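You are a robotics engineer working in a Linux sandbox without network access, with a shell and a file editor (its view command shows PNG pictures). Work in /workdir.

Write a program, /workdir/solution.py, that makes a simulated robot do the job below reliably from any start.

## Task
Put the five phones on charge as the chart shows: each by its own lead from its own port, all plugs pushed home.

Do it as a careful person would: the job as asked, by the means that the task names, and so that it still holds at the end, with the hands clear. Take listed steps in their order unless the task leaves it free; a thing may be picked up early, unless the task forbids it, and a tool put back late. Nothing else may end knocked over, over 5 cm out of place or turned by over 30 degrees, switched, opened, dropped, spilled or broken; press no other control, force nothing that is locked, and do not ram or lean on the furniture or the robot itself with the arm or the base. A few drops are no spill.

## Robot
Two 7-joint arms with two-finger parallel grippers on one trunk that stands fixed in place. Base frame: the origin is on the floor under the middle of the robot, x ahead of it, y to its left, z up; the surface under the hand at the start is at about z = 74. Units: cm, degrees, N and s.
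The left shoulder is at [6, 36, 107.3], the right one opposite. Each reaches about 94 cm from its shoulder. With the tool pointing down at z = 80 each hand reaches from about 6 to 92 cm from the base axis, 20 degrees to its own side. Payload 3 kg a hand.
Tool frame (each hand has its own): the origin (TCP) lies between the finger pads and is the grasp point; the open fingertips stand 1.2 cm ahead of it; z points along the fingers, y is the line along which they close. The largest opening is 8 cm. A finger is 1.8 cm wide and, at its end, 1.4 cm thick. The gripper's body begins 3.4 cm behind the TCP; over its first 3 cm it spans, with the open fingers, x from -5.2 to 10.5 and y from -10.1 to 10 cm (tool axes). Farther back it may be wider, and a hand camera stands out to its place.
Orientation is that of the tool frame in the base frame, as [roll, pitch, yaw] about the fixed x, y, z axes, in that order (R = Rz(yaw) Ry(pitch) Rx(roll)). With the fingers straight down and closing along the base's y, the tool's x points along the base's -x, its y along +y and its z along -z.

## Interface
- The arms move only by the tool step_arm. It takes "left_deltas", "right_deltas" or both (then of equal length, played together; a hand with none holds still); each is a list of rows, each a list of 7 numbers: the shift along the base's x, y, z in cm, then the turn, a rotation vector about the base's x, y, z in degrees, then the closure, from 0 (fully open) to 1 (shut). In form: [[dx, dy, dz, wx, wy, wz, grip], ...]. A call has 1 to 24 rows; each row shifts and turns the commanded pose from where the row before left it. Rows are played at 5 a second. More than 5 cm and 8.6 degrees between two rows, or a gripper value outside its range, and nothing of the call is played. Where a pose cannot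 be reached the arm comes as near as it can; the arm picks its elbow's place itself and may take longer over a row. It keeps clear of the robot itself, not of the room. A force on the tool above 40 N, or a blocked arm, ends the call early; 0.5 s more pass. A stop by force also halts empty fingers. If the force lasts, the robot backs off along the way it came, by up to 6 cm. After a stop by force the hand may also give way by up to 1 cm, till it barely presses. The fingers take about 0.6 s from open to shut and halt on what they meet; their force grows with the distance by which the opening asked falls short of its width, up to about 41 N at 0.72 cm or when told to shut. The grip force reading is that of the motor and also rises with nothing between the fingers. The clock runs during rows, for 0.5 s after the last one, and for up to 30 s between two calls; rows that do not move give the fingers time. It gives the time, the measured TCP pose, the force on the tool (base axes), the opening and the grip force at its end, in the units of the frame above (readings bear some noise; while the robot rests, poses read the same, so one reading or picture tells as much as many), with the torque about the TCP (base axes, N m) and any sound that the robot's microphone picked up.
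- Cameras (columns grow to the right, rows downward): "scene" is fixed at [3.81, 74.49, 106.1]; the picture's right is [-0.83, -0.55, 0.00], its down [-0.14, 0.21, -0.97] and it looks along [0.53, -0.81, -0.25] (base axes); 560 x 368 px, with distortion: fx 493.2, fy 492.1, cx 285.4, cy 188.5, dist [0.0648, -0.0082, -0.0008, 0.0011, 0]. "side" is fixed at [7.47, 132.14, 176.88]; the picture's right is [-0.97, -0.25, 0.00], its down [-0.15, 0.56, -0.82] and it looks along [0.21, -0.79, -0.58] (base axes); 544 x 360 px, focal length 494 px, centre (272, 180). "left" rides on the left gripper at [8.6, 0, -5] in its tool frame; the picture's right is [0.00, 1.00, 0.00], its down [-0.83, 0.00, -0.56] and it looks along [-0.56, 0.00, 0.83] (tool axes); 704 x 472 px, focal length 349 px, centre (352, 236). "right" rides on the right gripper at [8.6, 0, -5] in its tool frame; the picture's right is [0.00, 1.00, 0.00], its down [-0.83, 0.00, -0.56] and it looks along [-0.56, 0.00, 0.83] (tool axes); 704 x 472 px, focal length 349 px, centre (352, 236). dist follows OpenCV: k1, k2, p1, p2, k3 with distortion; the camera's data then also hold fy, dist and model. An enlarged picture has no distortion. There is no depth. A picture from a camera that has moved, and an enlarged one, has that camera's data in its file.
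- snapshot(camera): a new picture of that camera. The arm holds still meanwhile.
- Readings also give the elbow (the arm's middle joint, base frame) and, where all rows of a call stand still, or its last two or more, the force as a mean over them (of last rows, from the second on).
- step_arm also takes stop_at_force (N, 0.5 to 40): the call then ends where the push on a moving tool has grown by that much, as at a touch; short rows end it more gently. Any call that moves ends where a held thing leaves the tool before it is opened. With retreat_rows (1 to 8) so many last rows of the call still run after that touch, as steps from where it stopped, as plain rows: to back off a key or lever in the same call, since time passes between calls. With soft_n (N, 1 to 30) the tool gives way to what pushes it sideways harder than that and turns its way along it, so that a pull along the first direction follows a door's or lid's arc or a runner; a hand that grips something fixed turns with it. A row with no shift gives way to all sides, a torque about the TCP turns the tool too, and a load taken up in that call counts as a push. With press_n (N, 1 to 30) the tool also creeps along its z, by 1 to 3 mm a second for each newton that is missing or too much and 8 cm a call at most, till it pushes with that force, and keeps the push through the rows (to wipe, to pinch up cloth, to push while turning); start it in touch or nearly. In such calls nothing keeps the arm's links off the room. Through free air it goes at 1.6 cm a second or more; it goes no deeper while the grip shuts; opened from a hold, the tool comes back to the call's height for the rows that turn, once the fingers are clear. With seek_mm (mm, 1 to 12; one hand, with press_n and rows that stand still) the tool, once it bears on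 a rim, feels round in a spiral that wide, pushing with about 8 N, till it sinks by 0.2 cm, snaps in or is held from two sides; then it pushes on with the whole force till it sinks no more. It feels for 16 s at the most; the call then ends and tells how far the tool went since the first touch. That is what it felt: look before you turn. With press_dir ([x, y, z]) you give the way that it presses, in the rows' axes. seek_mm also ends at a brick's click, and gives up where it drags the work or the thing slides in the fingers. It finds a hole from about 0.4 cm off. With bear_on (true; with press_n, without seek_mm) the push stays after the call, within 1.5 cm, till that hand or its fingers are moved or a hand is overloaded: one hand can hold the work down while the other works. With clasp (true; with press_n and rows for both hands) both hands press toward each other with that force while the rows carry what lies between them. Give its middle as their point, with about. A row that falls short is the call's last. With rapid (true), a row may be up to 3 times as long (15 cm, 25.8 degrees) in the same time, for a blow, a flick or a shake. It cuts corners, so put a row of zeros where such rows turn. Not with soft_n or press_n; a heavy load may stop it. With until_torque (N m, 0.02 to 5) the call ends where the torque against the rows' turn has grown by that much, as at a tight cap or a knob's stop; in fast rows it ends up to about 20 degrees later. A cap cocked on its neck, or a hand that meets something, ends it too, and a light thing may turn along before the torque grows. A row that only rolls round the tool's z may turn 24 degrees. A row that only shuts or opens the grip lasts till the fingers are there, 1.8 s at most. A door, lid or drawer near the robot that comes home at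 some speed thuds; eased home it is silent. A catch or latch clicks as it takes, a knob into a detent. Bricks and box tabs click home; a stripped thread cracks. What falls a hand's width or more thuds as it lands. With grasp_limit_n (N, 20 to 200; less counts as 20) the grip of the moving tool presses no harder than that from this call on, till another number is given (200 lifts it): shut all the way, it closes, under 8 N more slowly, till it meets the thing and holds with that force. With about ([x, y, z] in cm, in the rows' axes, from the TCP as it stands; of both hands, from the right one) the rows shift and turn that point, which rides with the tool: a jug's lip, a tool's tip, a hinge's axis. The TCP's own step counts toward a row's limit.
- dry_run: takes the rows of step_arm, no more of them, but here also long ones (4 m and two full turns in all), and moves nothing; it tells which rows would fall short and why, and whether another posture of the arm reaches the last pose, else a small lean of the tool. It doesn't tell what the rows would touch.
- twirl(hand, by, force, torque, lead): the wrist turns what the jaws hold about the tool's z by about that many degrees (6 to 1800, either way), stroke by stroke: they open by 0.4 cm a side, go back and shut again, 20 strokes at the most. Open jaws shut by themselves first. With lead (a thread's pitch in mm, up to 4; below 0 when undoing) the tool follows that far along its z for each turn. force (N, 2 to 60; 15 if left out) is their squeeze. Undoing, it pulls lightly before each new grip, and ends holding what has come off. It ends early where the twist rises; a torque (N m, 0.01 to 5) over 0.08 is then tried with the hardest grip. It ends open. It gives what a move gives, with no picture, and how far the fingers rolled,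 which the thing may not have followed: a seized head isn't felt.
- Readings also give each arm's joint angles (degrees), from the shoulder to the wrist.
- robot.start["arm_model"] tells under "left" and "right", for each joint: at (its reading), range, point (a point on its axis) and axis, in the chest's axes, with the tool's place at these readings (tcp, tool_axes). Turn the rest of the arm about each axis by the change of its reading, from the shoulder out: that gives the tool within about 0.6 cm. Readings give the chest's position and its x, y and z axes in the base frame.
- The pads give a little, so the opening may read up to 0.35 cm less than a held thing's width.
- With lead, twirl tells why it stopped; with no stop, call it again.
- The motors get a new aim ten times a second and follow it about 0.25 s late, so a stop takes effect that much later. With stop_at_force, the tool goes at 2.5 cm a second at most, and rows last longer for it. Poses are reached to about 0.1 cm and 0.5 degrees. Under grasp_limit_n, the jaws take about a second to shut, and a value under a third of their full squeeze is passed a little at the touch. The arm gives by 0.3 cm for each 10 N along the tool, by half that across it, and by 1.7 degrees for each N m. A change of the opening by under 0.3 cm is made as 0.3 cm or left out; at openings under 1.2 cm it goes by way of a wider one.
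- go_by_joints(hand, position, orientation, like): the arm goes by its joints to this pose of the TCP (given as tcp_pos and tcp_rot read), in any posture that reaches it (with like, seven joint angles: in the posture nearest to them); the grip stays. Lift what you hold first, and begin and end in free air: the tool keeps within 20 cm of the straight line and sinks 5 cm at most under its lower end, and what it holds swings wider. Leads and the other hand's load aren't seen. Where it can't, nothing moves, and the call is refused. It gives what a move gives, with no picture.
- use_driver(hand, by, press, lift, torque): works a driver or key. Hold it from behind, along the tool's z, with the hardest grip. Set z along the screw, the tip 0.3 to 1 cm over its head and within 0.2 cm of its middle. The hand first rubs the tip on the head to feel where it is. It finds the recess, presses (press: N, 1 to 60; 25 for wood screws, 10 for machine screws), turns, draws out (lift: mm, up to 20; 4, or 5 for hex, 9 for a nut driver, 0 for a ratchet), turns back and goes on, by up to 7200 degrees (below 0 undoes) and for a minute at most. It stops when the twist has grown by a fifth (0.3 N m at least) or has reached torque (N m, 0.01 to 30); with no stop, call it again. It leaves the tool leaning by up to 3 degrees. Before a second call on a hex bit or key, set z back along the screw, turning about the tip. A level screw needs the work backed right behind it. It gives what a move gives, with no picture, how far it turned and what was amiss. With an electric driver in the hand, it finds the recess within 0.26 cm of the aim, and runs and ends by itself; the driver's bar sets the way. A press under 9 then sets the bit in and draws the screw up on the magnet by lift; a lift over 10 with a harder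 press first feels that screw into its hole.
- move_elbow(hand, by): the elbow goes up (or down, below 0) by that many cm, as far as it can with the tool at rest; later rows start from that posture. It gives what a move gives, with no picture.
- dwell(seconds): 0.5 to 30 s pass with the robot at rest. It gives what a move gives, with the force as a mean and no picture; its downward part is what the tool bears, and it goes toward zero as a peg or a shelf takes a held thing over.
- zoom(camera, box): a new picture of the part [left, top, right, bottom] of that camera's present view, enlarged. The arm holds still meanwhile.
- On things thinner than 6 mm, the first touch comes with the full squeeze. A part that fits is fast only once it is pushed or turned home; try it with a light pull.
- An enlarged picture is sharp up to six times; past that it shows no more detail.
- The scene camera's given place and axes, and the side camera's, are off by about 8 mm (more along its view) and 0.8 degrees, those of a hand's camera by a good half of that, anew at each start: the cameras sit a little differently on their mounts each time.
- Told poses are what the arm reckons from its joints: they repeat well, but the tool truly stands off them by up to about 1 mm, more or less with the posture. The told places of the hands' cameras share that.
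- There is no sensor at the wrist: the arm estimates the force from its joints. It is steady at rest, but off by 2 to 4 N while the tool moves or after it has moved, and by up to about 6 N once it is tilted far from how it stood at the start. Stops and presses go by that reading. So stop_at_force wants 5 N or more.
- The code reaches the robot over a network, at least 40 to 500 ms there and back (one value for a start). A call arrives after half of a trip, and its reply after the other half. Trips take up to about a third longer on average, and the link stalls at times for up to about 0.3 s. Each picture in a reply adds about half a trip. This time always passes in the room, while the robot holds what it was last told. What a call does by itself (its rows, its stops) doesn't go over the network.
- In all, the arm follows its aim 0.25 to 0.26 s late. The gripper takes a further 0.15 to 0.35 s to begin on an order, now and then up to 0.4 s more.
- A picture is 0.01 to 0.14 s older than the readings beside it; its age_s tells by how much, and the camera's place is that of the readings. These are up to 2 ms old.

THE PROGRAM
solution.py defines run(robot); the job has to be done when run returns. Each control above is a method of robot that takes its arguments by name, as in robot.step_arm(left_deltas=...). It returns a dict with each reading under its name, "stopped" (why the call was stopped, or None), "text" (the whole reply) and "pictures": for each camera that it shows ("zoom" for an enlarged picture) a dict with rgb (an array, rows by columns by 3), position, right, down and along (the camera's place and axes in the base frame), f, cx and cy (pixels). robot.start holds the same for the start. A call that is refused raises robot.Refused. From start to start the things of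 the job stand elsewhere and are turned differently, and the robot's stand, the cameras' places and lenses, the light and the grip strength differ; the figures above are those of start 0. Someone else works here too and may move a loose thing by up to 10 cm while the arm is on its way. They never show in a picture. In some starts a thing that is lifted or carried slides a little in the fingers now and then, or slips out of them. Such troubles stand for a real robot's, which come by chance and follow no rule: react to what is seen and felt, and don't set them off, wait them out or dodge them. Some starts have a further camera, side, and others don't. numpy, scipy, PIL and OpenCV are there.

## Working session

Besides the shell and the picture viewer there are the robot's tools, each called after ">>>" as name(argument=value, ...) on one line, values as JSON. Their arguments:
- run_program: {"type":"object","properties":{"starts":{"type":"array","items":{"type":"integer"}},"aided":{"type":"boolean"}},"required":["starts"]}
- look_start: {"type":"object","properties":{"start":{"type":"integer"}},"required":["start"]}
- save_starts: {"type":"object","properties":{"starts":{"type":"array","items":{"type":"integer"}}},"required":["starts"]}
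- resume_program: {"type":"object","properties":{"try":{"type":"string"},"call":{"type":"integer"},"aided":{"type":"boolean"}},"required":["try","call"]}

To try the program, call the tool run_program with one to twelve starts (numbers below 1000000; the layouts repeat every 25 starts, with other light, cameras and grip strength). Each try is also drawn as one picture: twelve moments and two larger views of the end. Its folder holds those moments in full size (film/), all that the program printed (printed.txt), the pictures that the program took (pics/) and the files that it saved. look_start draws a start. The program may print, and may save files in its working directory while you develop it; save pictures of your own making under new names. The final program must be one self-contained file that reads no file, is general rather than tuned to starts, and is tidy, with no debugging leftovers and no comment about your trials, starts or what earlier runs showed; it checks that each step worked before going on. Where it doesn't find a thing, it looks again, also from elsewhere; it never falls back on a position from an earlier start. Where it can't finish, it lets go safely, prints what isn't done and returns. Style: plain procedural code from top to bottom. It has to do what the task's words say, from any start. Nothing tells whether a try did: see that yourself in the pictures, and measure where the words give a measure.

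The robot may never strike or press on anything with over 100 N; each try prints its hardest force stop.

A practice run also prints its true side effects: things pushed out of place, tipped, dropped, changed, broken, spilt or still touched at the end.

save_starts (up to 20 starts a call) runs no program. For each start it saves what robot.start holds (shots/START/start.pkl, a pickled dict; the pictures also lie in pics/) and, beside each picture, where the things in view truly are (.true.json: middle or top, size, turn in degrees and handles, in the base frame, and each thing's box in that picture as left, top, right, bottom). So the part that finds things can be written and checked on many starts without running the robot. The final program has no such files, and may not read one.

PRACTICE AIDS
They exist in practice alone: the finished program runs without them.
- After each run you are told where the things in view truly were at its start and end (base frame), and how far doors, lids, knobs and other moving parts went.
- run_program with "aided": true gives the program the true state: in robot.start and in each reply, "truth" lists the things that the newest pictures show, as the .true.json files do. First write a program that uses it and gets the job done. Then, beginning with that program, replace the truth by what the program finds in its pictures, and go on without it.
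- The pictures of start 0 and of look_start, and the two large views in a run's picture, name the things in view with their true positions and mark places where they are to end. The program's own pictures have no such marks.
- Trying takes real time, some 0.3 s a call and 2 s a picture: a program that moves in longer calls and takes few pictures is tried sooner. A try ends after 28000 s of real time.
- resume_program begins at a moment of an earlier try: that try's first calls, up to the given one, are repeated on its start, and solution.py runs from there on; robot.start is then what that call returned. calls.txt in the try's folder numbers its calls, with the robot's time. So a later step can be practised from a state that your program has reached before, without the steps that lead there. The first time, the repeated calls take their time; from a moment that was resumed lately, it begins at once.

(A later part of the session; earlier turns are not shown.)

```bash
cd /workdir && cat src/c_fixed.py | head -110; ls runs/045_start12710/p0[0-2]*.pkl; ls runs/045_start12710/pics | head -40 | tr '\n' ' '
```

```text
# ---------------------------------------------------------------- cameras, phones, charger and chart

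def pad_corner(pic, inward):
    """Slopes of the rays to a finger pad's innermost point and to the edge at its tip, or None."""
    light = cv2.GaussianBlur(pic["rgb"].astype(np.float32).max(2), (0, 0), 1.5)
    dark, bright = np.percentile(light, [8, 70])
    pad = cv2.morphologyEx((light < dark + 0.4 * (bright - dark)).astype(np.uint8), cv2.MORPH_OPEN,
                           np.ones((15, 15), np.uint8))
    count, labels, stats, _ = cv2.connectedComponentsWithStats(pad)
    if count < 2:
        return None
    pad = labels == 1 + np.argmax(stats[1:, cv2.CC_STAT_AREA])
    top = np.argmax(pad.any(1))
    columns = np.nonzero(pad[top:top + int(0.13 * pic["f"])].any(0))[0]
    inner = columns.max() if inward > 0 else columns.min()
    span = (inner - inward * np.linspace(0.05, 0.09, 20) * pic["f"]).astype(int)
    if top < 3 or not 3 < inner < pad.shape[1] - 4 or span.min() < 0 or span.max() >= pad.shape[1]:
        return None
    edge = np.median(np.argmax(pad[:, span], axis=0))
    return (inner - pic["cx"]) / pic["f"], (edge - pic["cy"]) / pic["f"]


def mount_error(first, second):
    """Where a hand camera truly sits (right, down, along, roll), from pictures of its two open pads."""
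    a, b = pad_corner(first, 1), pad_corner(second, -1)
    if a is None or b is None:
        return None
    depth = FULL_OPENING / (b[0] - a[0])
    along = PAD_DEPTH - depth
    error = np.array([-depth * (a[0] + b[0]) / 2, PAD_EDGE_DROP - (PAD_EDGE_DEPTH - along) * (a[1] + b[1]) / 2,
                      along, (a[1] - b[1]) / (b[0] - a[0] + 0.14)])
    error[0] += error[3] * 3.9
    return error if (np.abs(error) < [1.4, 1.4, 2.6, 0.035]).all() else None


def case_template(step):
    """Weights that answer to the near end of a phone's case seen from above; anchored at its socket."""
    x, y = np.meshgrid(np.arange(-1.0, 6.0, step), np.arange(-4.4, 4.41, step), indexing="ij")
    ahead, aside = 1.0 - x, np.abs(y) - 2.5
    outside = np.hypot(np.maximum(ahead, 0), np.maximum(aside, 0)) + np.minimum(np.maximum(ahead, aside), 0) - 1.0
    parts = []
    for part in (x < 0.9, (x > 1.5) & (y > 0), (x > 1.5) & (y < 0)):
        ring = part & (outside < 0.0) & (outside > -0.4)
        flank = part & (((outside > 0.25) & (outside < 0.7)) | ((outside < -0.65) & (outside > -1.1)))
        parts.append((ring / ring.sum() - flank / flank.sum()).astype(np.float32))
    return parts, (int(round(4.4 / step)), int(round(1.0 / step)))


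def find_phones(pics):
    """Rough socket place of each phone that the pictures from above show, by its case's colour."""
    step = 0.1
    xs, ys = np.arange(35.0, 92.0, step), np.arange(-70.0, 70.0, step)
    parts, anchor = case_template(step)
    found = {}
    for pic in pics:
        tone = tones(sample(pic["rgb"], project(pic, grid_points(xs, ys, PHONE_TOP - 0.1))), pic["table"])
        for name, wanted in PHONE_TONES.items():
            if name == "grey":
                neutral = ramp(np.hypot(tone[..., 1] - wanted[1], tone[..., 2] - wanted[2]), 0.2, 0.08)
                share = np.nan_to_num(neutral * ramp(tone[..., 0], -0.8, -0.25))
            else:
                share = ramp(hue_share(tone, wanted, 16.0), 0.35, 0.8)
            answers = np.array([cv2.filter2D(share.astype(np.float32), -1, part, anchor=anchor) for part in parts])
            score = (answers.min(0) + answers.mean(0)) / 2
            i, j = np.unravel_index(score.argmax(), score.shape)
            if score[i, j] > max(0.25, found.get(name, (0.0,))[0]):
                found[name] = (float(score[i, j]), np.array([xs[i], ys[j], SOCKET_Z]))
    return {name: place for name, (_, place) in found.items()}


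def find_ports(pic, front, middle):
    """Rough places of the charger's five ports, from left to right, in a picture of its face; or None."""
    step = 0.05
    xs, ys = front + np.arange(-5.0, 5.0, step), middle + np.arange(-14.0, 14.0, step)
    light = np.log(pic["rgb"].astype(np.float32).mean(2) + 4)
    level = {rise: np.nan_to_num(sample(light, project(pic, grid_points(xs, ys, SOCKET_Z + rise))))
             for rise in (-0.9, -0.5, -0.15, 0.15, 0.5)}
    inside = cv2.dilate(cv2.blur(np.maximum(level[-0.15], level[0.15]), (5, 1)), np.ones((1, 15), np.uint8))
    beside = cv2.blur((level[-0.15] + level[0.15]) / 2, (5, 1))
    around = [cv2.blur(level[rise], (21, 1)) for rise in (-0.9, -0.5, 0.5)]
    darker = np.min(around + [np.roll(beside, 19, 1), np.roll(beside, -19, 1)], axis=0) - inside
    darker = np.clip(darker, -0.1, 0.3)
    best = (0.05, None)
    for yaw in np.arange(-12.0, 12.1, 1.0):
        offsets = np.outer(PORT_PITCH * np.arange(2, -3, -1), heading(yaw + 90))
        score = np.mean([np.roll(darker, -np.round(o[:2] / step).astype(int), (0, 1)) for o in offsets], axis=0)
        score = cv2.GaussianBlur(score, (0, 0), 1.5)
        i, j = np.unravel_index(score.argmax(), score.shape)
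        if score[i, j] > best[0]:
            best = (score[i, j], np.array([xs[i], ys[j], SOCKET_Z]) + offsets)
    return best[1]


def sight_socket(pic, place, kind, search):
    """Point of a socket's face, close to place, at which the picture shows its hole, and how clear that is."""
    step = 0.01
    size = PLUGS[kind]
    half = np.array(size["hole"]) / 2
    across, upward = (np.arange(-reach, reach, step) for reach in half + size["rim"] + search + 0.05)
    points = place + across[:, None] * heading(90) + upward[:, None, None] * UP
    face = cv2.GaussianBlur(np.log(sample(pic["rgb"], project(pic, points)) + 12), (0, 0), 1.2)
    edges = []
    for axis, window in ((1, (1, int(1.5 * half[1] / step))), (0, (int(1.5 * half[0] / step), 1))):
        slope = cv2.blur(np.nan_to_num(np.gradient(face, axis=axis)), window)
        edges.append(np.sqrt(np.linalg.norm(slope, axis=2) + 1e-4))
    sides = []
    for axis, edge, reach in ((1, edges[0], half[0]), (0, edges[1], half[1])):
        for sign in (-1, 1):
runs/045_start12710/p003_left.pkl
runs/045_start12710/p004_right.pkl
runs/045_start12710/p013_left.pkl
runs/045_start12710/p014_right.pkl
runs/045_start12710/p017_left.pkl
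runs/045_start12710/p018_right.pkl
runs/045_start12710/p022_left.pkl
runs/045_start12710/p024_left.pkl
runs/045_start12710/p027_left.pkl
runs/045_start12710/p028_right.pkl
000_left.json 000_left.png 000_right.json 000_right.png 000_scene.json 000_scene.png 000_side.json 000_side.png 003_left.json 003_left.png 004_right.json 004_right.png 007_zoom.json 007_zoom.png 008_zoom.json 008_zoom.png 010_zoom.json 010_zoom.png 011_zoom.json 011_zoom.png 015_left.json 015_left.png 016_right.json 016_right.png 020_left.json 020_left.png 021_right.json 021_right.png 026_left.json 026_left.png 028_left.json 028_left.png 032_left.json 032_left.png 033_right.json 033_right.png 044_left.json 044_left.png 045_right.json 045_right.png 
```

```bash
cd /workdir && cat > fp.py <<'EOF'
import glob,pickle,sys,numpy as np
from PIL import Image
exec(''.join(open(f).read() for f in sorted(glob.glob('/workdir/src/*.py'))))
np.set_printoptions(precision=2,suppress=True,linewidth=200)
d=sys.argv[1]
P={int(f.split('/')[-1][1:4]):pickle.load(open(f,'rb')) for f in glob.glob(d+'/p0[0-2]*.pkl')}
for n in sorted(P):
    p=P[n]
    if p['table'] is None: p['table']=table_colour(p,44,50)
    print(n,p['table'],{k:v[:2] for k,v in find_phones([p]).items()})
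Image.fromarray(np.vstack([np.hstack([P[a]['rgb'],P[b]['rgb']]) for a,b in((3,4),(13,14),(17,18))])).save('view/a.png')
EOF
python3 fp.py runs/045_start12710
```

```text
3 [178.29 159.8  125.49] {'red': array([61.2, 27.9]), 'teal': array([61.1, 19.8]), 'yellow': array([ 60.6, -13.8]), 'grey': array([91.6, 17. ])}
4 [138.43 124.52  99.41] {'yellow': array([ 60.7, -15. ]), 'purple': array([ 60.7, -23.1]), 'grey': array([ 60.8, -31.3])}
13 [178.29 159.8  125.49] {'red': array([61.3, 28.3]), 'teal': array([61.4, 19.9])}
14 [138.43 124.52  99.41] {'yellow': array([ 61.1, -15. ]), 'purple': array([ 61.1, -23.3]), 'grey': array([ 61.2, -31.7])}
17 [187.03 167.48 130.87] {'red': array([59.9, 28.3]), 'teal': array([60. , 19.9])}
18 [126.14 114.    91.35] {'yellow': array([ 59.7, -15. ]), 'purple': array([ 61.2, -23.3]), 'grey': array([ 61.2, -31.5])}
22 [187.03 167.48 130.87] {'teal': array([61.4, 19.9]), 'grey': array([80.4, -2.3])}
24 [187.03 167.48 130.87] {'red': array([69.2, 28.1]), 'yellow': array([ 69.3, -14.9]), 'purple': array([ 69.4, -23.3]), 'grey': array([88.9,  9.4])}
27 [187.03 167.48 130.87] {'red': array([61.4, 28.3]), 'teal': array([61.4, 19.9])}
28 [126.14 114.    91.35] {'yellow': array([ 61.1, -14.9]), 'purple': array([ 61.1, -23.3]), 'grey': array([ 61.1, -31.7])}
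```

View /workdir/view/a.png

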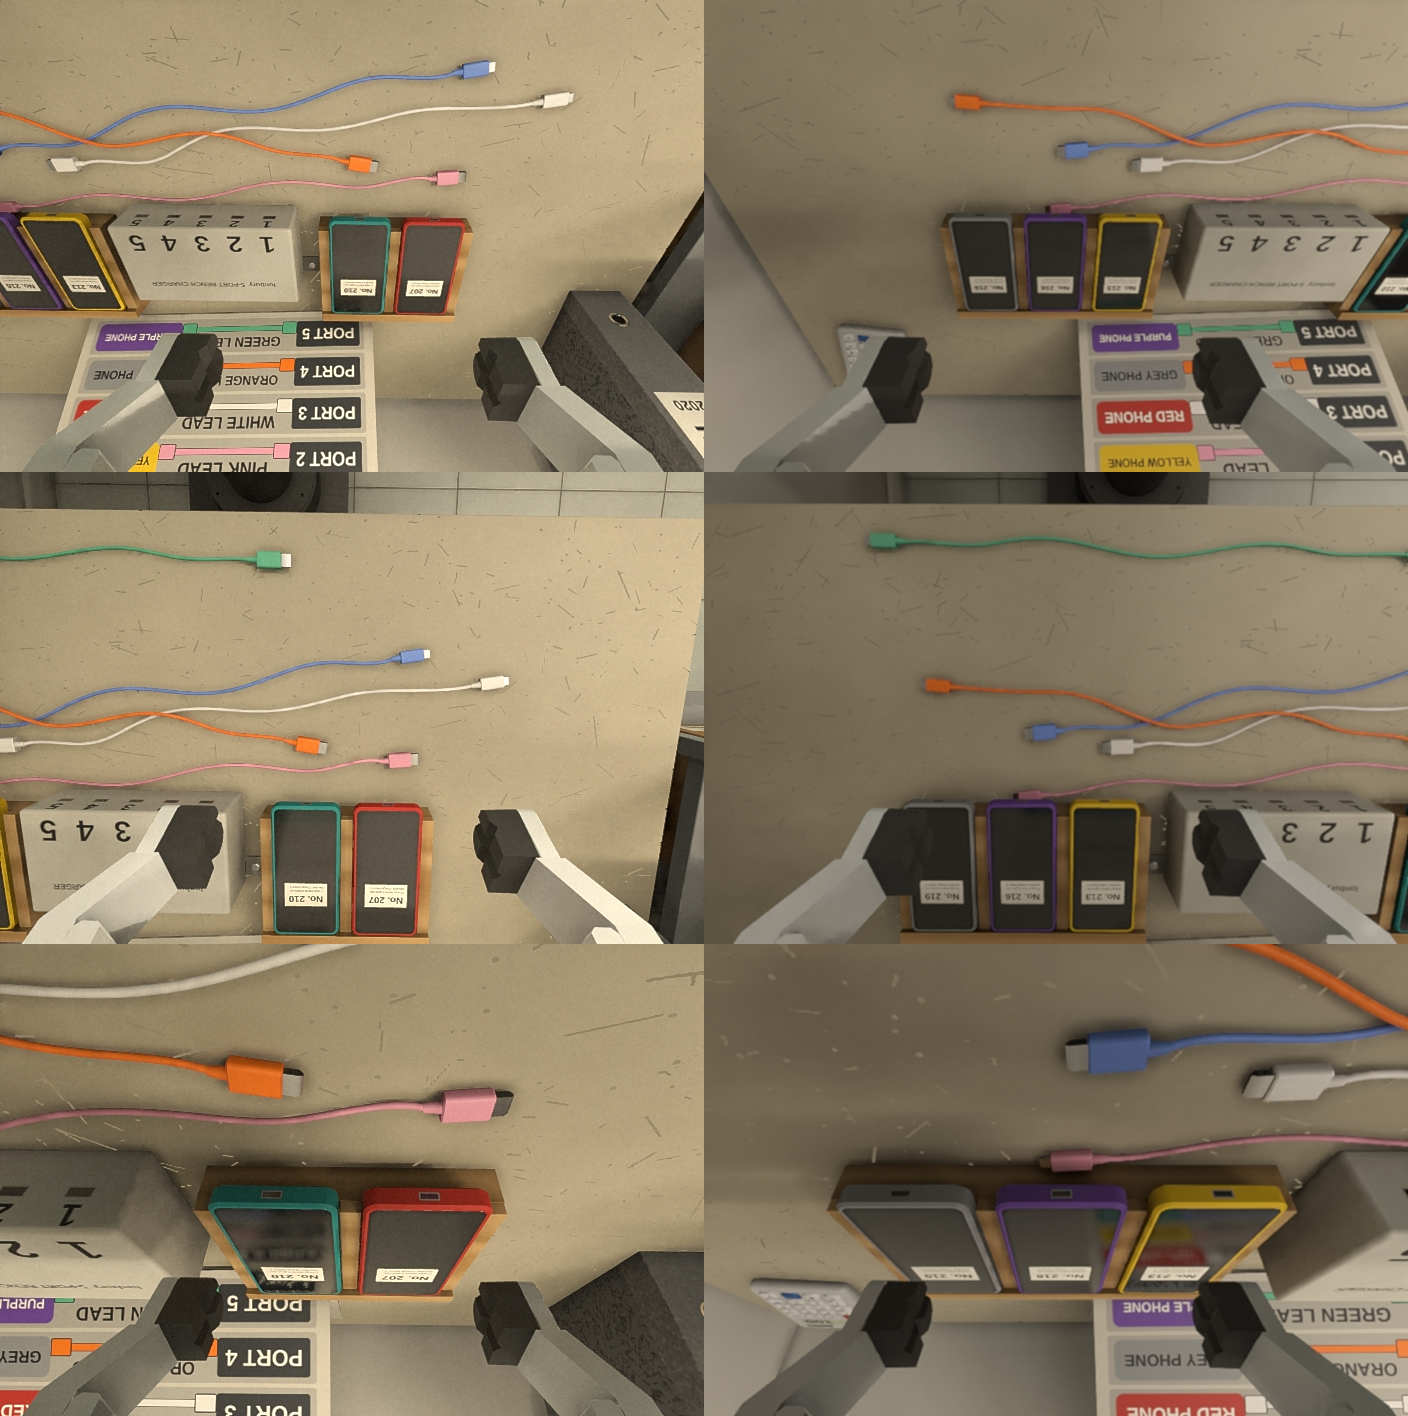

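```bash
cd /workdir && grep -v "socket\|   rough\|   place\|   aim" runs/045_start12421/log.txt | cut -c1-170 | sed 's/  */ /g' | sed -n 4,140p
```

```text
[28 34] overview seated 0 b(-14,-12,-101,1.6) w(-27,-23,-92,1.4) b(-6,40,85,1.4) g(-13,-39,-77,1.2) g(-26,12,105,1.6) o(-11,-27,-85,1.4) w(-24,30,90,1.2) p(-3,21,90,1.8) 
[28 34] DRAG pink flat [-2.95 20.95 0.6 ]
[32 44] hold ('left', 'hook', array([-1.28, 17.57, 0. ]), 3.4)
[35 48] STOPPED stopped in row 5 (left hand): the force on the tool passed its limit at 40 N (the readings ['drag_cable', 'lower'] [-0.3, -0.5, 0.3] [-1.2, -0.1, -0
[35 50] lower [-1.28 17.57 1.3 0. 22. 0. ] left 0.20 
[41 60] overview seated 0 b(-14,-12,-101,1.6) w(-27,-23,-92,1.4) b(-6,40,85,1.4) g(-26,12,105,1.8) g(-13,-39,-78,1.2) o(-11,-27,-86,1.4) w(-24,30,90,1.2) o(-14,26,92,1.6)
[41 60] DRAG pink oval [ -1.1 -32.3 0.6]
[45 70] hold ('right', 'hook', array([ -0.98, -19.64, 0. ]), 12.7)
[48 77] lower [ -0.98 -19.64 1.3 0. 22. 0. ] left 0.18 
[49 77] STOPPED stopped in row 18 (right hand): the force on the tool passed its limit at 40 N (the readin ['next_step', 'drag_cable'] [-0.4, -1.5, -2.1] [-3.5, -1.
[54 88] overview seated 0 b(-14,-12,-100,1.6) w(-27,-23,-92,1.4) b(-6,40,85,1.4) p(-3,-31,-67,1.4) g(-26,12,106,1.8) g(-13,-39,-77,1.2) o(-11,-27,-88,1.4) w(-24,30,90,1.2
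[54 88] DRAG pink oval [ -2.77 -30.97 0.6 ]
[58 97] hold ('right', 'pinch', array([ -3.74, -28.19, -68.57]), 3.0)
[61 104] lower [ -3.74 -28.19 1.05 -68.57 0. 0. ] left 0.18 
[63 105] STOPPED stopped in row 1 (right hand): the held thing left the tool; the commanded pose is now the ['drag_cable', 'set_opening'] [1.4, -0.2, -0.7] [-1.0, -
[63 106] width 0.31
[71 124] overview seated 0 w(-27,-23,-92,1.6) b(-6,40,84,1.4) g(-26,12,105,1.6) g(-13,-39,-77,1.2) p(-11,-21,-68,1.4) o(-11,-27,-84,1.4) w(-24,30,90,1.2) p(-7,22,122,1.6)
[71 124] TURN ('green', 'flat') right try 1 True
[79 140] lower [-25.73 11.45 1.3 105. 0. 0. ] left -0.08 
[80 141] width 1.51
[81 141] fit [ 0.37 -0. -0.51 -3. 0. ] [(([ 0.53, 0.06, -0.6 ]), -3)]
[81 141] held (array([ 0.48, -0. , -0.65, -3. ]), -0.14) 42.1
[86 150] fit [ 0.37 -0. -0.51 -3. 0. ] [(([ 0.41, 0.13, -0.6 ]), -3)]
[88 158] push 20 True [ 1.11 0.02 -0. ] 1.49
[95 166] overview seated 1 b(-6,40,81,1.4) g(-13,-41,-78,1.2) p(-11,-21,-67,1.4) o(-11,-27,-84,1.4) w(-26,-23,-90,0.8) w(-9,9,144,1.2) o(-14,26,90,1.4) | wF1.6 wO2.1
[95 166] DRAG pink flat [-1.1 12.9 0.6]
[99 175] hold ('left', 'pinch', array([ -4.72, 18.06, -48.12]), 6.3)
[102 181] lower [ -4.72 18.06 1.05 -48.12 0. 0. ] left 0.19 
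[104 182] STOPPED stopped in row 1 (left hand): the held thing left the tool; the commanded pose is now the ['drag_cable', 'set_opening'] [0.4, -0.8, -1.0] [-1.5, 
[104 184] width 0.32
[113 205] overview seated 1 b(-14,-12,-102,1.6) b(-6,40,81,1.4) g(-13,-41,-78,1.2) p(-11,-21,-96,1.4) o(-11,-27,-84,1.2) w(-15,10,159,0.8) w(-26,-23,-90,0.8) o(-14,26,90,
[113 205] TURN ('orange', 'flat') left try 1 True
[121 222] lower [-14.09 25.57 1.3 92. 0. 0. ] left 0.01 
[122 223] width 1.48
[123 223] fit [ 0.19 -0.02 -0.68 0. 0. ] [(([ 0.36, 0.03, -0.82]), 0)]
[123 223] held (array([ 0.34, -0.02, -0.87, 0. ]), -0.19) 42.0
[128 231] fit [ 0.26 -0.03 -0.71 0.5 0. ] [(([ 0.3 , 0. , -0.91]), 0)]
[130 239] push 20 True [ 1.1 -0.03 0.01] 1.48
[137 247] overview seated 2 b(-14,-12,-98,1.6) b(-6,40,81,1.4) g(-13,-41,-79,1.2) p(-10,-21,-90,1.2) w(-26,-23,-90,0.8) w(-14,8,163,0.8) o(-11,-26,-90,1.0) | wF1.6 wO2.0 
[137 247] DRAG pink flat [-26.3 25.2 0.6]
[141 256] hold ('left', 'pinch', array([-24.65, 22.31, -51.74]), 3.3)
[145 262] lower [-24.65 22.31 1.05 -51.74 0. 0. ] left 0.18 
[147 265] width 0.47
[155 280] overview seated 2 b(-14,-12,-99,1.6) b(-6,40,81,1.4) g(-13,-41,-78,1.2) p(-10,-22,-90,1.2) w(-26,-23,-90,0.8) w(-13,8,166,0.8) o(-11,-26,-90,1.0) | wF1.6 wO2.2 
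[155 280] DRAG pink flat [-23.6 20.2 0.6]
[159 288] hold ('left', 'pinch', array([-22.48, 19.32, -36.19]), 1.5)
[163 294] lower [-22.48 19.32 1.05 -36.19 0. 0. ] left 0.22 
[165 297] width 0.31
[172 308] overview seated 2 b(-14,-12,-99,1.6) b(-6,40,80,1.4) g(-13,-41,-78,1.2) p(-10,-22,-90,1.2) w(-26,-23,-90,0.8) w(-13,8,164,0.8) o(-11,-26,-90,1.0) | wF1.6 wO2.2 
[172 308] DRAG pink flat [-23.9 19. 0.6]
[176 318] hold ('left', 'pinch', array([-22.64, 18.3 , -28.95]), 1.5)
[180 324] lower [-22.64 18.3 1.05 -28.95 0. 0. ] left 0.20 
[182 325] STOPPED stopped in row 1 (left hand): the held thing left the tool; the commanded pose is now the ['drag_cable', 'set_opening'] [-0.3, -1.6, 0.6] [-0.9, 
[182 326] width 0.14
[189 338] overview seated 2 b(-14,-12,-100,1.6) b(-6,40,80,1.4) g(-13,-41,-78,1.2) p(-10,-22,-90,1.2) w(-12,8,164,0.8) w(-26,-23,-92,0.8) o(-11,-26,-90,1.0) | wF1.6 wO2.3
[189 338] DRAG pink flat [-26.2 17. 0.6]
[193 346] hold ('left', 'pinch', array([-18.65, 17.38, 13.99]), 7.6)
[197 353] lower [-18.65 17.38 1.05 13.99 0. 0. ] left 0.20 
[199 356] width 0.2
[200 356] STOPPED stopped in row 8 (left hand): the held thing left the tool; the commanded pose is now the ['drag_cable', 'draw_pinched'] [-1.0, -0.2, -1.6] [-2.2
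[206 366] overview seated 2 b(-14,-12,-100,1.6) b(-6,40,81,1.4) g(-13,-41,-78,1.2) p(-10,-22,-90,1.2) w(-12,8,163,1.0) w(-26,-23,-90,0.8) o(-11,-26,-90,0.8) p(-25,19,160,
[206 366] TURN ('pink', 'flat') right try 7 True
[214 384] lower [-24.27 19.04 1.3 159. 0. 0. ] left 0.01 
[215 385] width 1.48
[216 385] fit [ 0.34 0.02 -0.74 0.5 0. ] [(([ 0.51, -0.07, -0.77]), 1)]
[216 385] held (array([ 0.41, 0.02, -0.83, 0.5 ]), -0.09) 41.6
[221 395] fit [ 0.32 -0.01 -0.74 0.5 0. ] [(([ 0.27, 0.07, -0.9 ]), 1)]
[223 403] push 20 True [1.12 0.05 0.04] 1.48
[230 412] overview seated 3 b(-14,-12,-99,1.6) b(-6,40,81,1.4) p(-9,-23,-90,1.4) g(-13,-41,-79,1.2) w(-12,8,163,1.0) w(-26,-23,-92,0.8) o(-10,-26,-86,1.0) | pO1.2 wF1.6 w
[230 412] TURN ('blue', 'flat') right try 1 True
[238 428] lower [-13.9 -11.62 1.3 -99. 0. 0. ] left 0.28 
[239 429] width 1.48
[240 429] fit [ 0.06 0. -0.89 -1. 0. ] [(([ 0.13, -0.05, -1.02]), 0)]
[240 429] held (array([ 0.2 , 0. , -1.07, -1. ]), -0.18) 42.5
[245 438] fit [ 0.03 0. -0.87 -1. 0. ] [(([ 0.14, 0.12, -1.01]), 0)]
[247 444] push 20 True [1.01 0.03 0.02] 1.48
[254 454] overview seated 4 b(-6,41,80,1.4) w(-12,8,159,1.2) g(-15,-32,-82,1.2) p(-9,-23,-90,1.4) o(-11,-26,-82,1.0) w(-24,-14,-117,0.8) | bO1.2 pO1.2 wF1.8 wO1.8 oO1.5
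[254 454] TURN ('white', 'flat') right try 1 True
[262 471] lower [ -23.61 -14.78 1.3 -115. 0. 0. ] left 0.03 
[263 472] width 0.83
[263 472] held None 41.8
[265 474] fit [ 0.06 -0.14 -0.94 1. -60. ] [(([-0.3 , -0.34, -0.51]), 0)]
[274 491] width 1.42
[274 491] FLATTEN True 1.42
[275 491] fit [-0.17 -0. -0.36 0. 40. ] [(([-0.27, -0.07, -0.41]), 0)]
[275 491] SQUARE
[281 502] width 1.53
[282 502] fit [ 0.24 0.06 -0.68 7.5 -25. ] [(([-0.2 , -0.11, -0.61]), 0)]
[282 502] held None 39.8
[282 502] LAY [-24. -15. 0.6] -72
[291 520] overview seated 4 b(-6,41,81,1.4) w(-12,8,157,1.2) g(-15,-32,-81,1.2) p(-9,-23,-90,1.4) o(-11,-26,-81,1.0) w(-25,-15,-106,0.8) | bO1.2 pO1.2 wF1.9 wO1.9 oO1.5
[291 520] TURN ('white', 'flat') right try 2 True
[299 538] lower [ -24.33 -14.91 1.3 -104. 0. 0. ] left 0.03 
[300 539] width 0.83
[300 539] held None 41.8
[302 540] fit [ 0.31 -0.07 -0.49 2.5 -40. ] [(([-0.26, -0.31, -0.43]), -1)]
[311 558] width 1.42
[311 558] FLATTEN True 1.42
[312 558] fit [-0.22 -0. -0.39 0. 40. ] [(([-0.3 , -0.1 , -0.41]), 0)]
[312 558] SQUARE
[318 568] width 0.83
[318 568] held None 42.3
[318 568] LAY [-24. -15. 0.6] -72
[327 583] overview seated 4 b(-6,41,82,1.4) w(-12,8,158,1.2) g(-15,-31,-77,1.2) p(-9,-23,-90,1.4) o(-11,-26,-80,1.0) w(-25,-14,-101,0.8) | bO1.2 pO1.2 wF1.9 wO1.9 oO1.5
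[327 583] TURN ('white', 'flat') right try 3 True
[335 599] lower [-24.53 -14.59 1.3 -98. 0. 0. ] left -0.04 
[336 600] width 0.83
[336 600] held None 42.1
[338 602] fit [ 0.37 -0.19 -0.79 13. -65. ] [(([-0.39, -0.29, -0.43]), -1)]
[346 615] STOPPED stopped in row 1 (right hand): the force on the tool passed its limit at 40 N (the reading ['roll_flat', 'set_opening'] [-1.4, -0.2, -0.1] [-1.9, 
[346 617] width 0.83
[346 617] FLATTEN True 0.83
[346 617] held None 41.9
[346 617] LAY [-24. -14.5 0.6] -71
[355 631] overview seated 4 b(-6,41,83,1.4) w(-12,8,160,1.4) g(-15,-31,-76,1.2) p(-9,-23,-90,1.4) o(-11,-26,-80,1.0) w(-25,-14,-95,0.8) | bO1.2 pO1.2 wF1.7 wO2.0 oO1.5
[355 631] TURN ('white', 'flat') right try 4 True
[363 647] lower [-24.12 -14.47 1.3 -93. 0. 0. ] left -0.02 
[364 648] width 0.83
[364 648] held None 41.9
[366 649] fit [ 0.21 0.1 -0.35 -11.5 -65. ] [(([-0.25, -0.01, -0.37]), -3)]
[375 667] width 0.85
[375 667] FLATTEN True 0.85
[375 667] held None 32.0
[375 667] LAY [-24. -14.5 0.6] -71
[381 676] HEARD thud
[384 682] overview seated 4 w(-12,7,164,1.2) g(-15,-31,-76,1.2) b(-6,41,84,1.2) p(-9,-23,-90,1.4) o(-11,-26,-79,1.0) w(-25,-15,-115,0.8) | bO1.5 pO1.2 wF1.6 wO2.2 oO1.5
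[384 682] TURN ('white', 'flat') right try 5 True
[392 698] lower [ -24.64 -14.98 1.3 -112. 0. 0. ] left -0.01 
[393 699] width 0.83
[393 699] held None 42.4
[395 700] fit [ 0.53 -0.07 -0.47 4. 65. ] [(([-0.06, -0.09, -0.44]), -1)]
[402 713] STOPPED stopped in row 8 (right hand): the force on the tool passed its limit at 40 N (the reading ['roll_flat', 'shift'] [0.7, 0.5, -0.8] [-2.9, -1.3, 5.
[404 718] width 1.51
[404 718] FLATTEN True 1.51
[405 718] fit [ -0.19 -0.01 -0.26 4.5 -25. ] [(([-0.13, -0.07, -0.53]), 0)]
[405 718] SQUARE
[411 729] width 0.83
```

```bash
cd /workdir && python3 build.py final >/dev/null && python3 tv.py runs/045_start12421 71.5 -6.7 30 300; python3 build.py dev; ls runs/045_start12421/pics | sed -n 28,90p | grep png | tr '\n' ' '
```

```text
1587 lines
021_right.png 026_right.png 028_right.png 032_left.png 033_right.png 038_left.png 049_left.png 050_right.png 055_right.png 066_left.png 067_right.png 073_right.png 088_left.png 089_right.png 094_right.png 101_zoom.png 105_zoom.png 107_zoom.png 117_left.png 118_right.png 122_left.png 138_left.png 139_right.png 144_left.png 151_zoom.png 154_zoom.png 156_zoom.png 165_left.png 166_right.png 171_left.png 185_left.png 186_right.png 
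```

View /workdir/view/a.png

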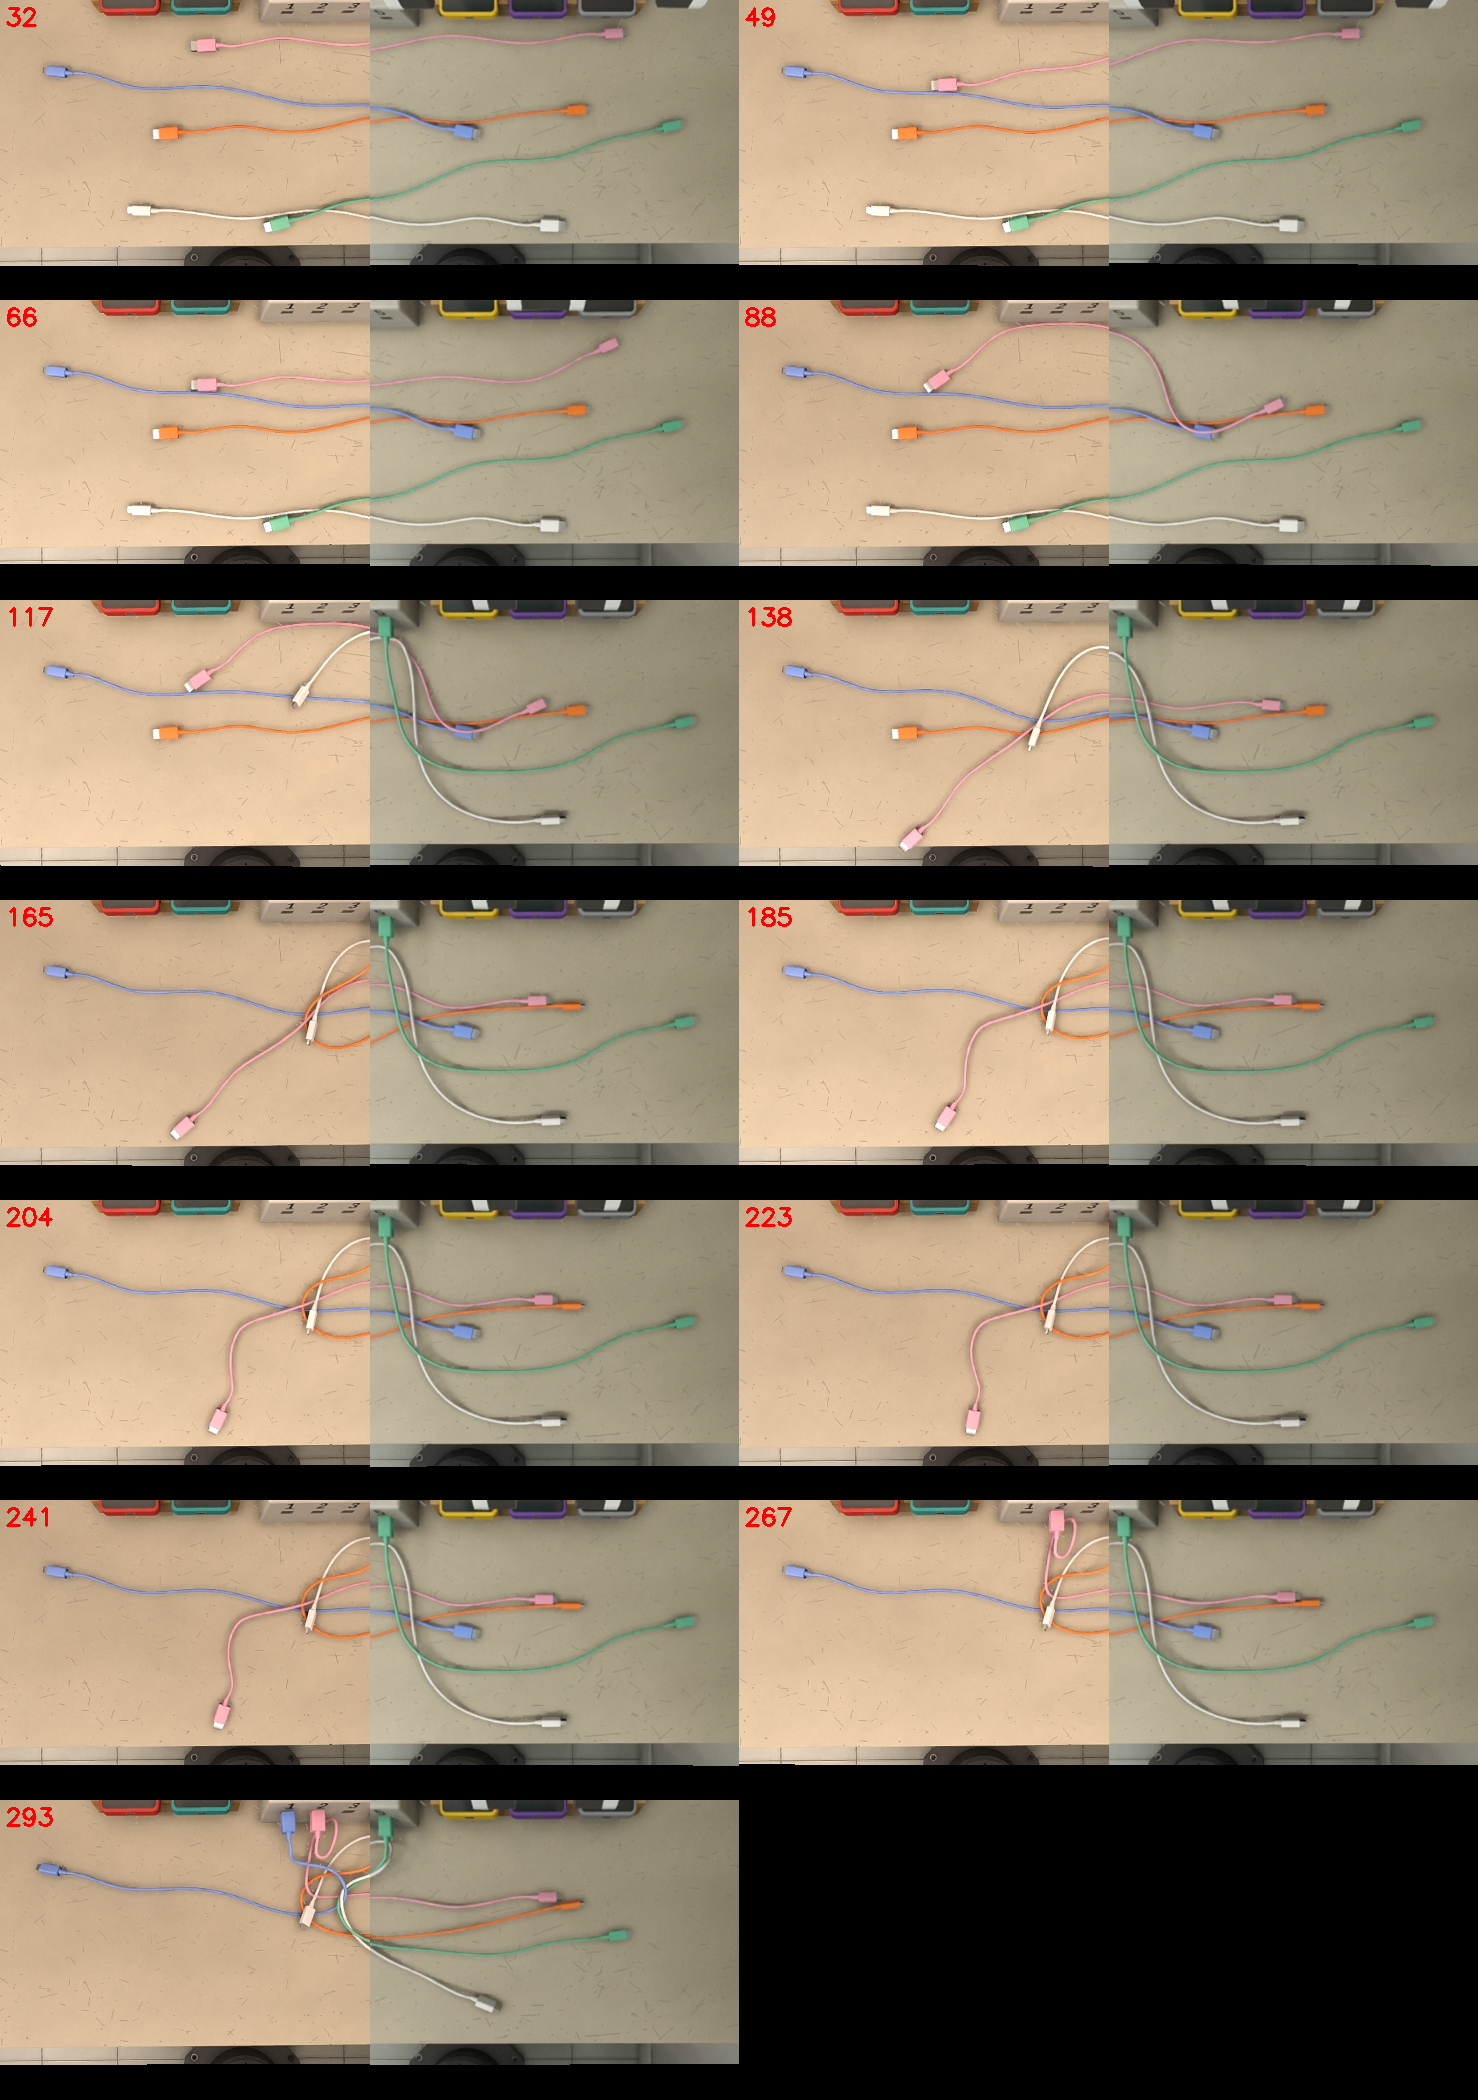

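```bash
cd /workdir && cat > cl.py <<'EOF'
import glob,pickle,sys,numpy as np
from PIL import Image
exec(''.join(open(f).read() for f in sorted(glob.glob('/workdir/src/*.py'))))
np.set_printoptions(precision=2,suppress=True,linewidth=200)
COL=dict(blue=(60,90,255),pink=(255,120,200),white=(255,255,255),orange=(255,140,0),green=(0,200,80))
def paint(v):
    return np.clip(sum(v.shares[l][...,None]*np.array(c) for l,c in COL.items())+(~v.seen)[...,None]*40,0,255).astype(np.uint8)[::-1,::-1]
def getjob(d,n):
    f=max(f for f in glob.glob(d+'/s[0-9]*.pkl') if int(f[-7:-4])<=n)
    return SimpleNamespace(**pickle.load(open(f,'rb')))
def getpic(d,n): return pickle.load(open(glob.glob(d+f'/p{n:03d}_*.pkl')[0],'rb'))
if __name__=='__main__':
    d='runs/045_start12421'
    job=getjob(d,75); p=getpic(d,75)
    c=np.array([job.front-25.7,job.middle+11.45])
    v=top_view(job,[p],c-8,c+8,0.05,0.6); v.plugs=find_plugs(v)
    plug=[q for q in v.plugs if q.lead=='green'][0]; print(plug)
    swept = laid_out(plug.place, plug.yaw, np.linspace(-1.2, 0.8, 11), np.linspace(-1, 1, 21) * (plug.width / 2 + 0.6))
    print(foreign(v,'green',swept))
    rgb=np.nan_to_num(sample(p['rgb'],project(p,v.points))).astype(np.uint8)[::-1,::-1]
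    a=np.hstack([rgb,paint(v)])
    job=getjob(d,172); pics=[getpic(d,171),getpic(d,172)]
    v=top_view(job,pics,[job.edge,job.middle-54],[job.front+3,job.middle+54],0.1)
    b=paint(v)
    t=[t for n,t in pics[0]['truth'].items() if n=='pink flat plug'][0]
    px=project(pics[0],np.array(t['centre'])+[0,0,0.4]).astype(int); print(pics[0]['rgb'][px[1],px[0]],pics[0]['rgb'][px[1],px[0]+30],tones(pics[0]['rgb'][px[1],px[0]],pics[0]['rgb'][px[1],px[0]+30]))
    W=max(a.shape[1],b.shape[1]); pad=lambda m:np.pad(m,((0,0),(0,W-m.shape[1]),(0,0)))
    Image.fromarray(np.vstack([pad(a),pad(b)])).save('view/a.png')
EOF
python3 cl.py
```

```text
namespace(lead='green', score=3.4401512145996094, place=array([45.74,  4.92, 74.6 ]), yaw=np.float64(105.0), width=np.float64(1.5999999999999999))
0.025974025974025976
[252 199 206] [229 197 161] [0.12 0.08 0.19]
```

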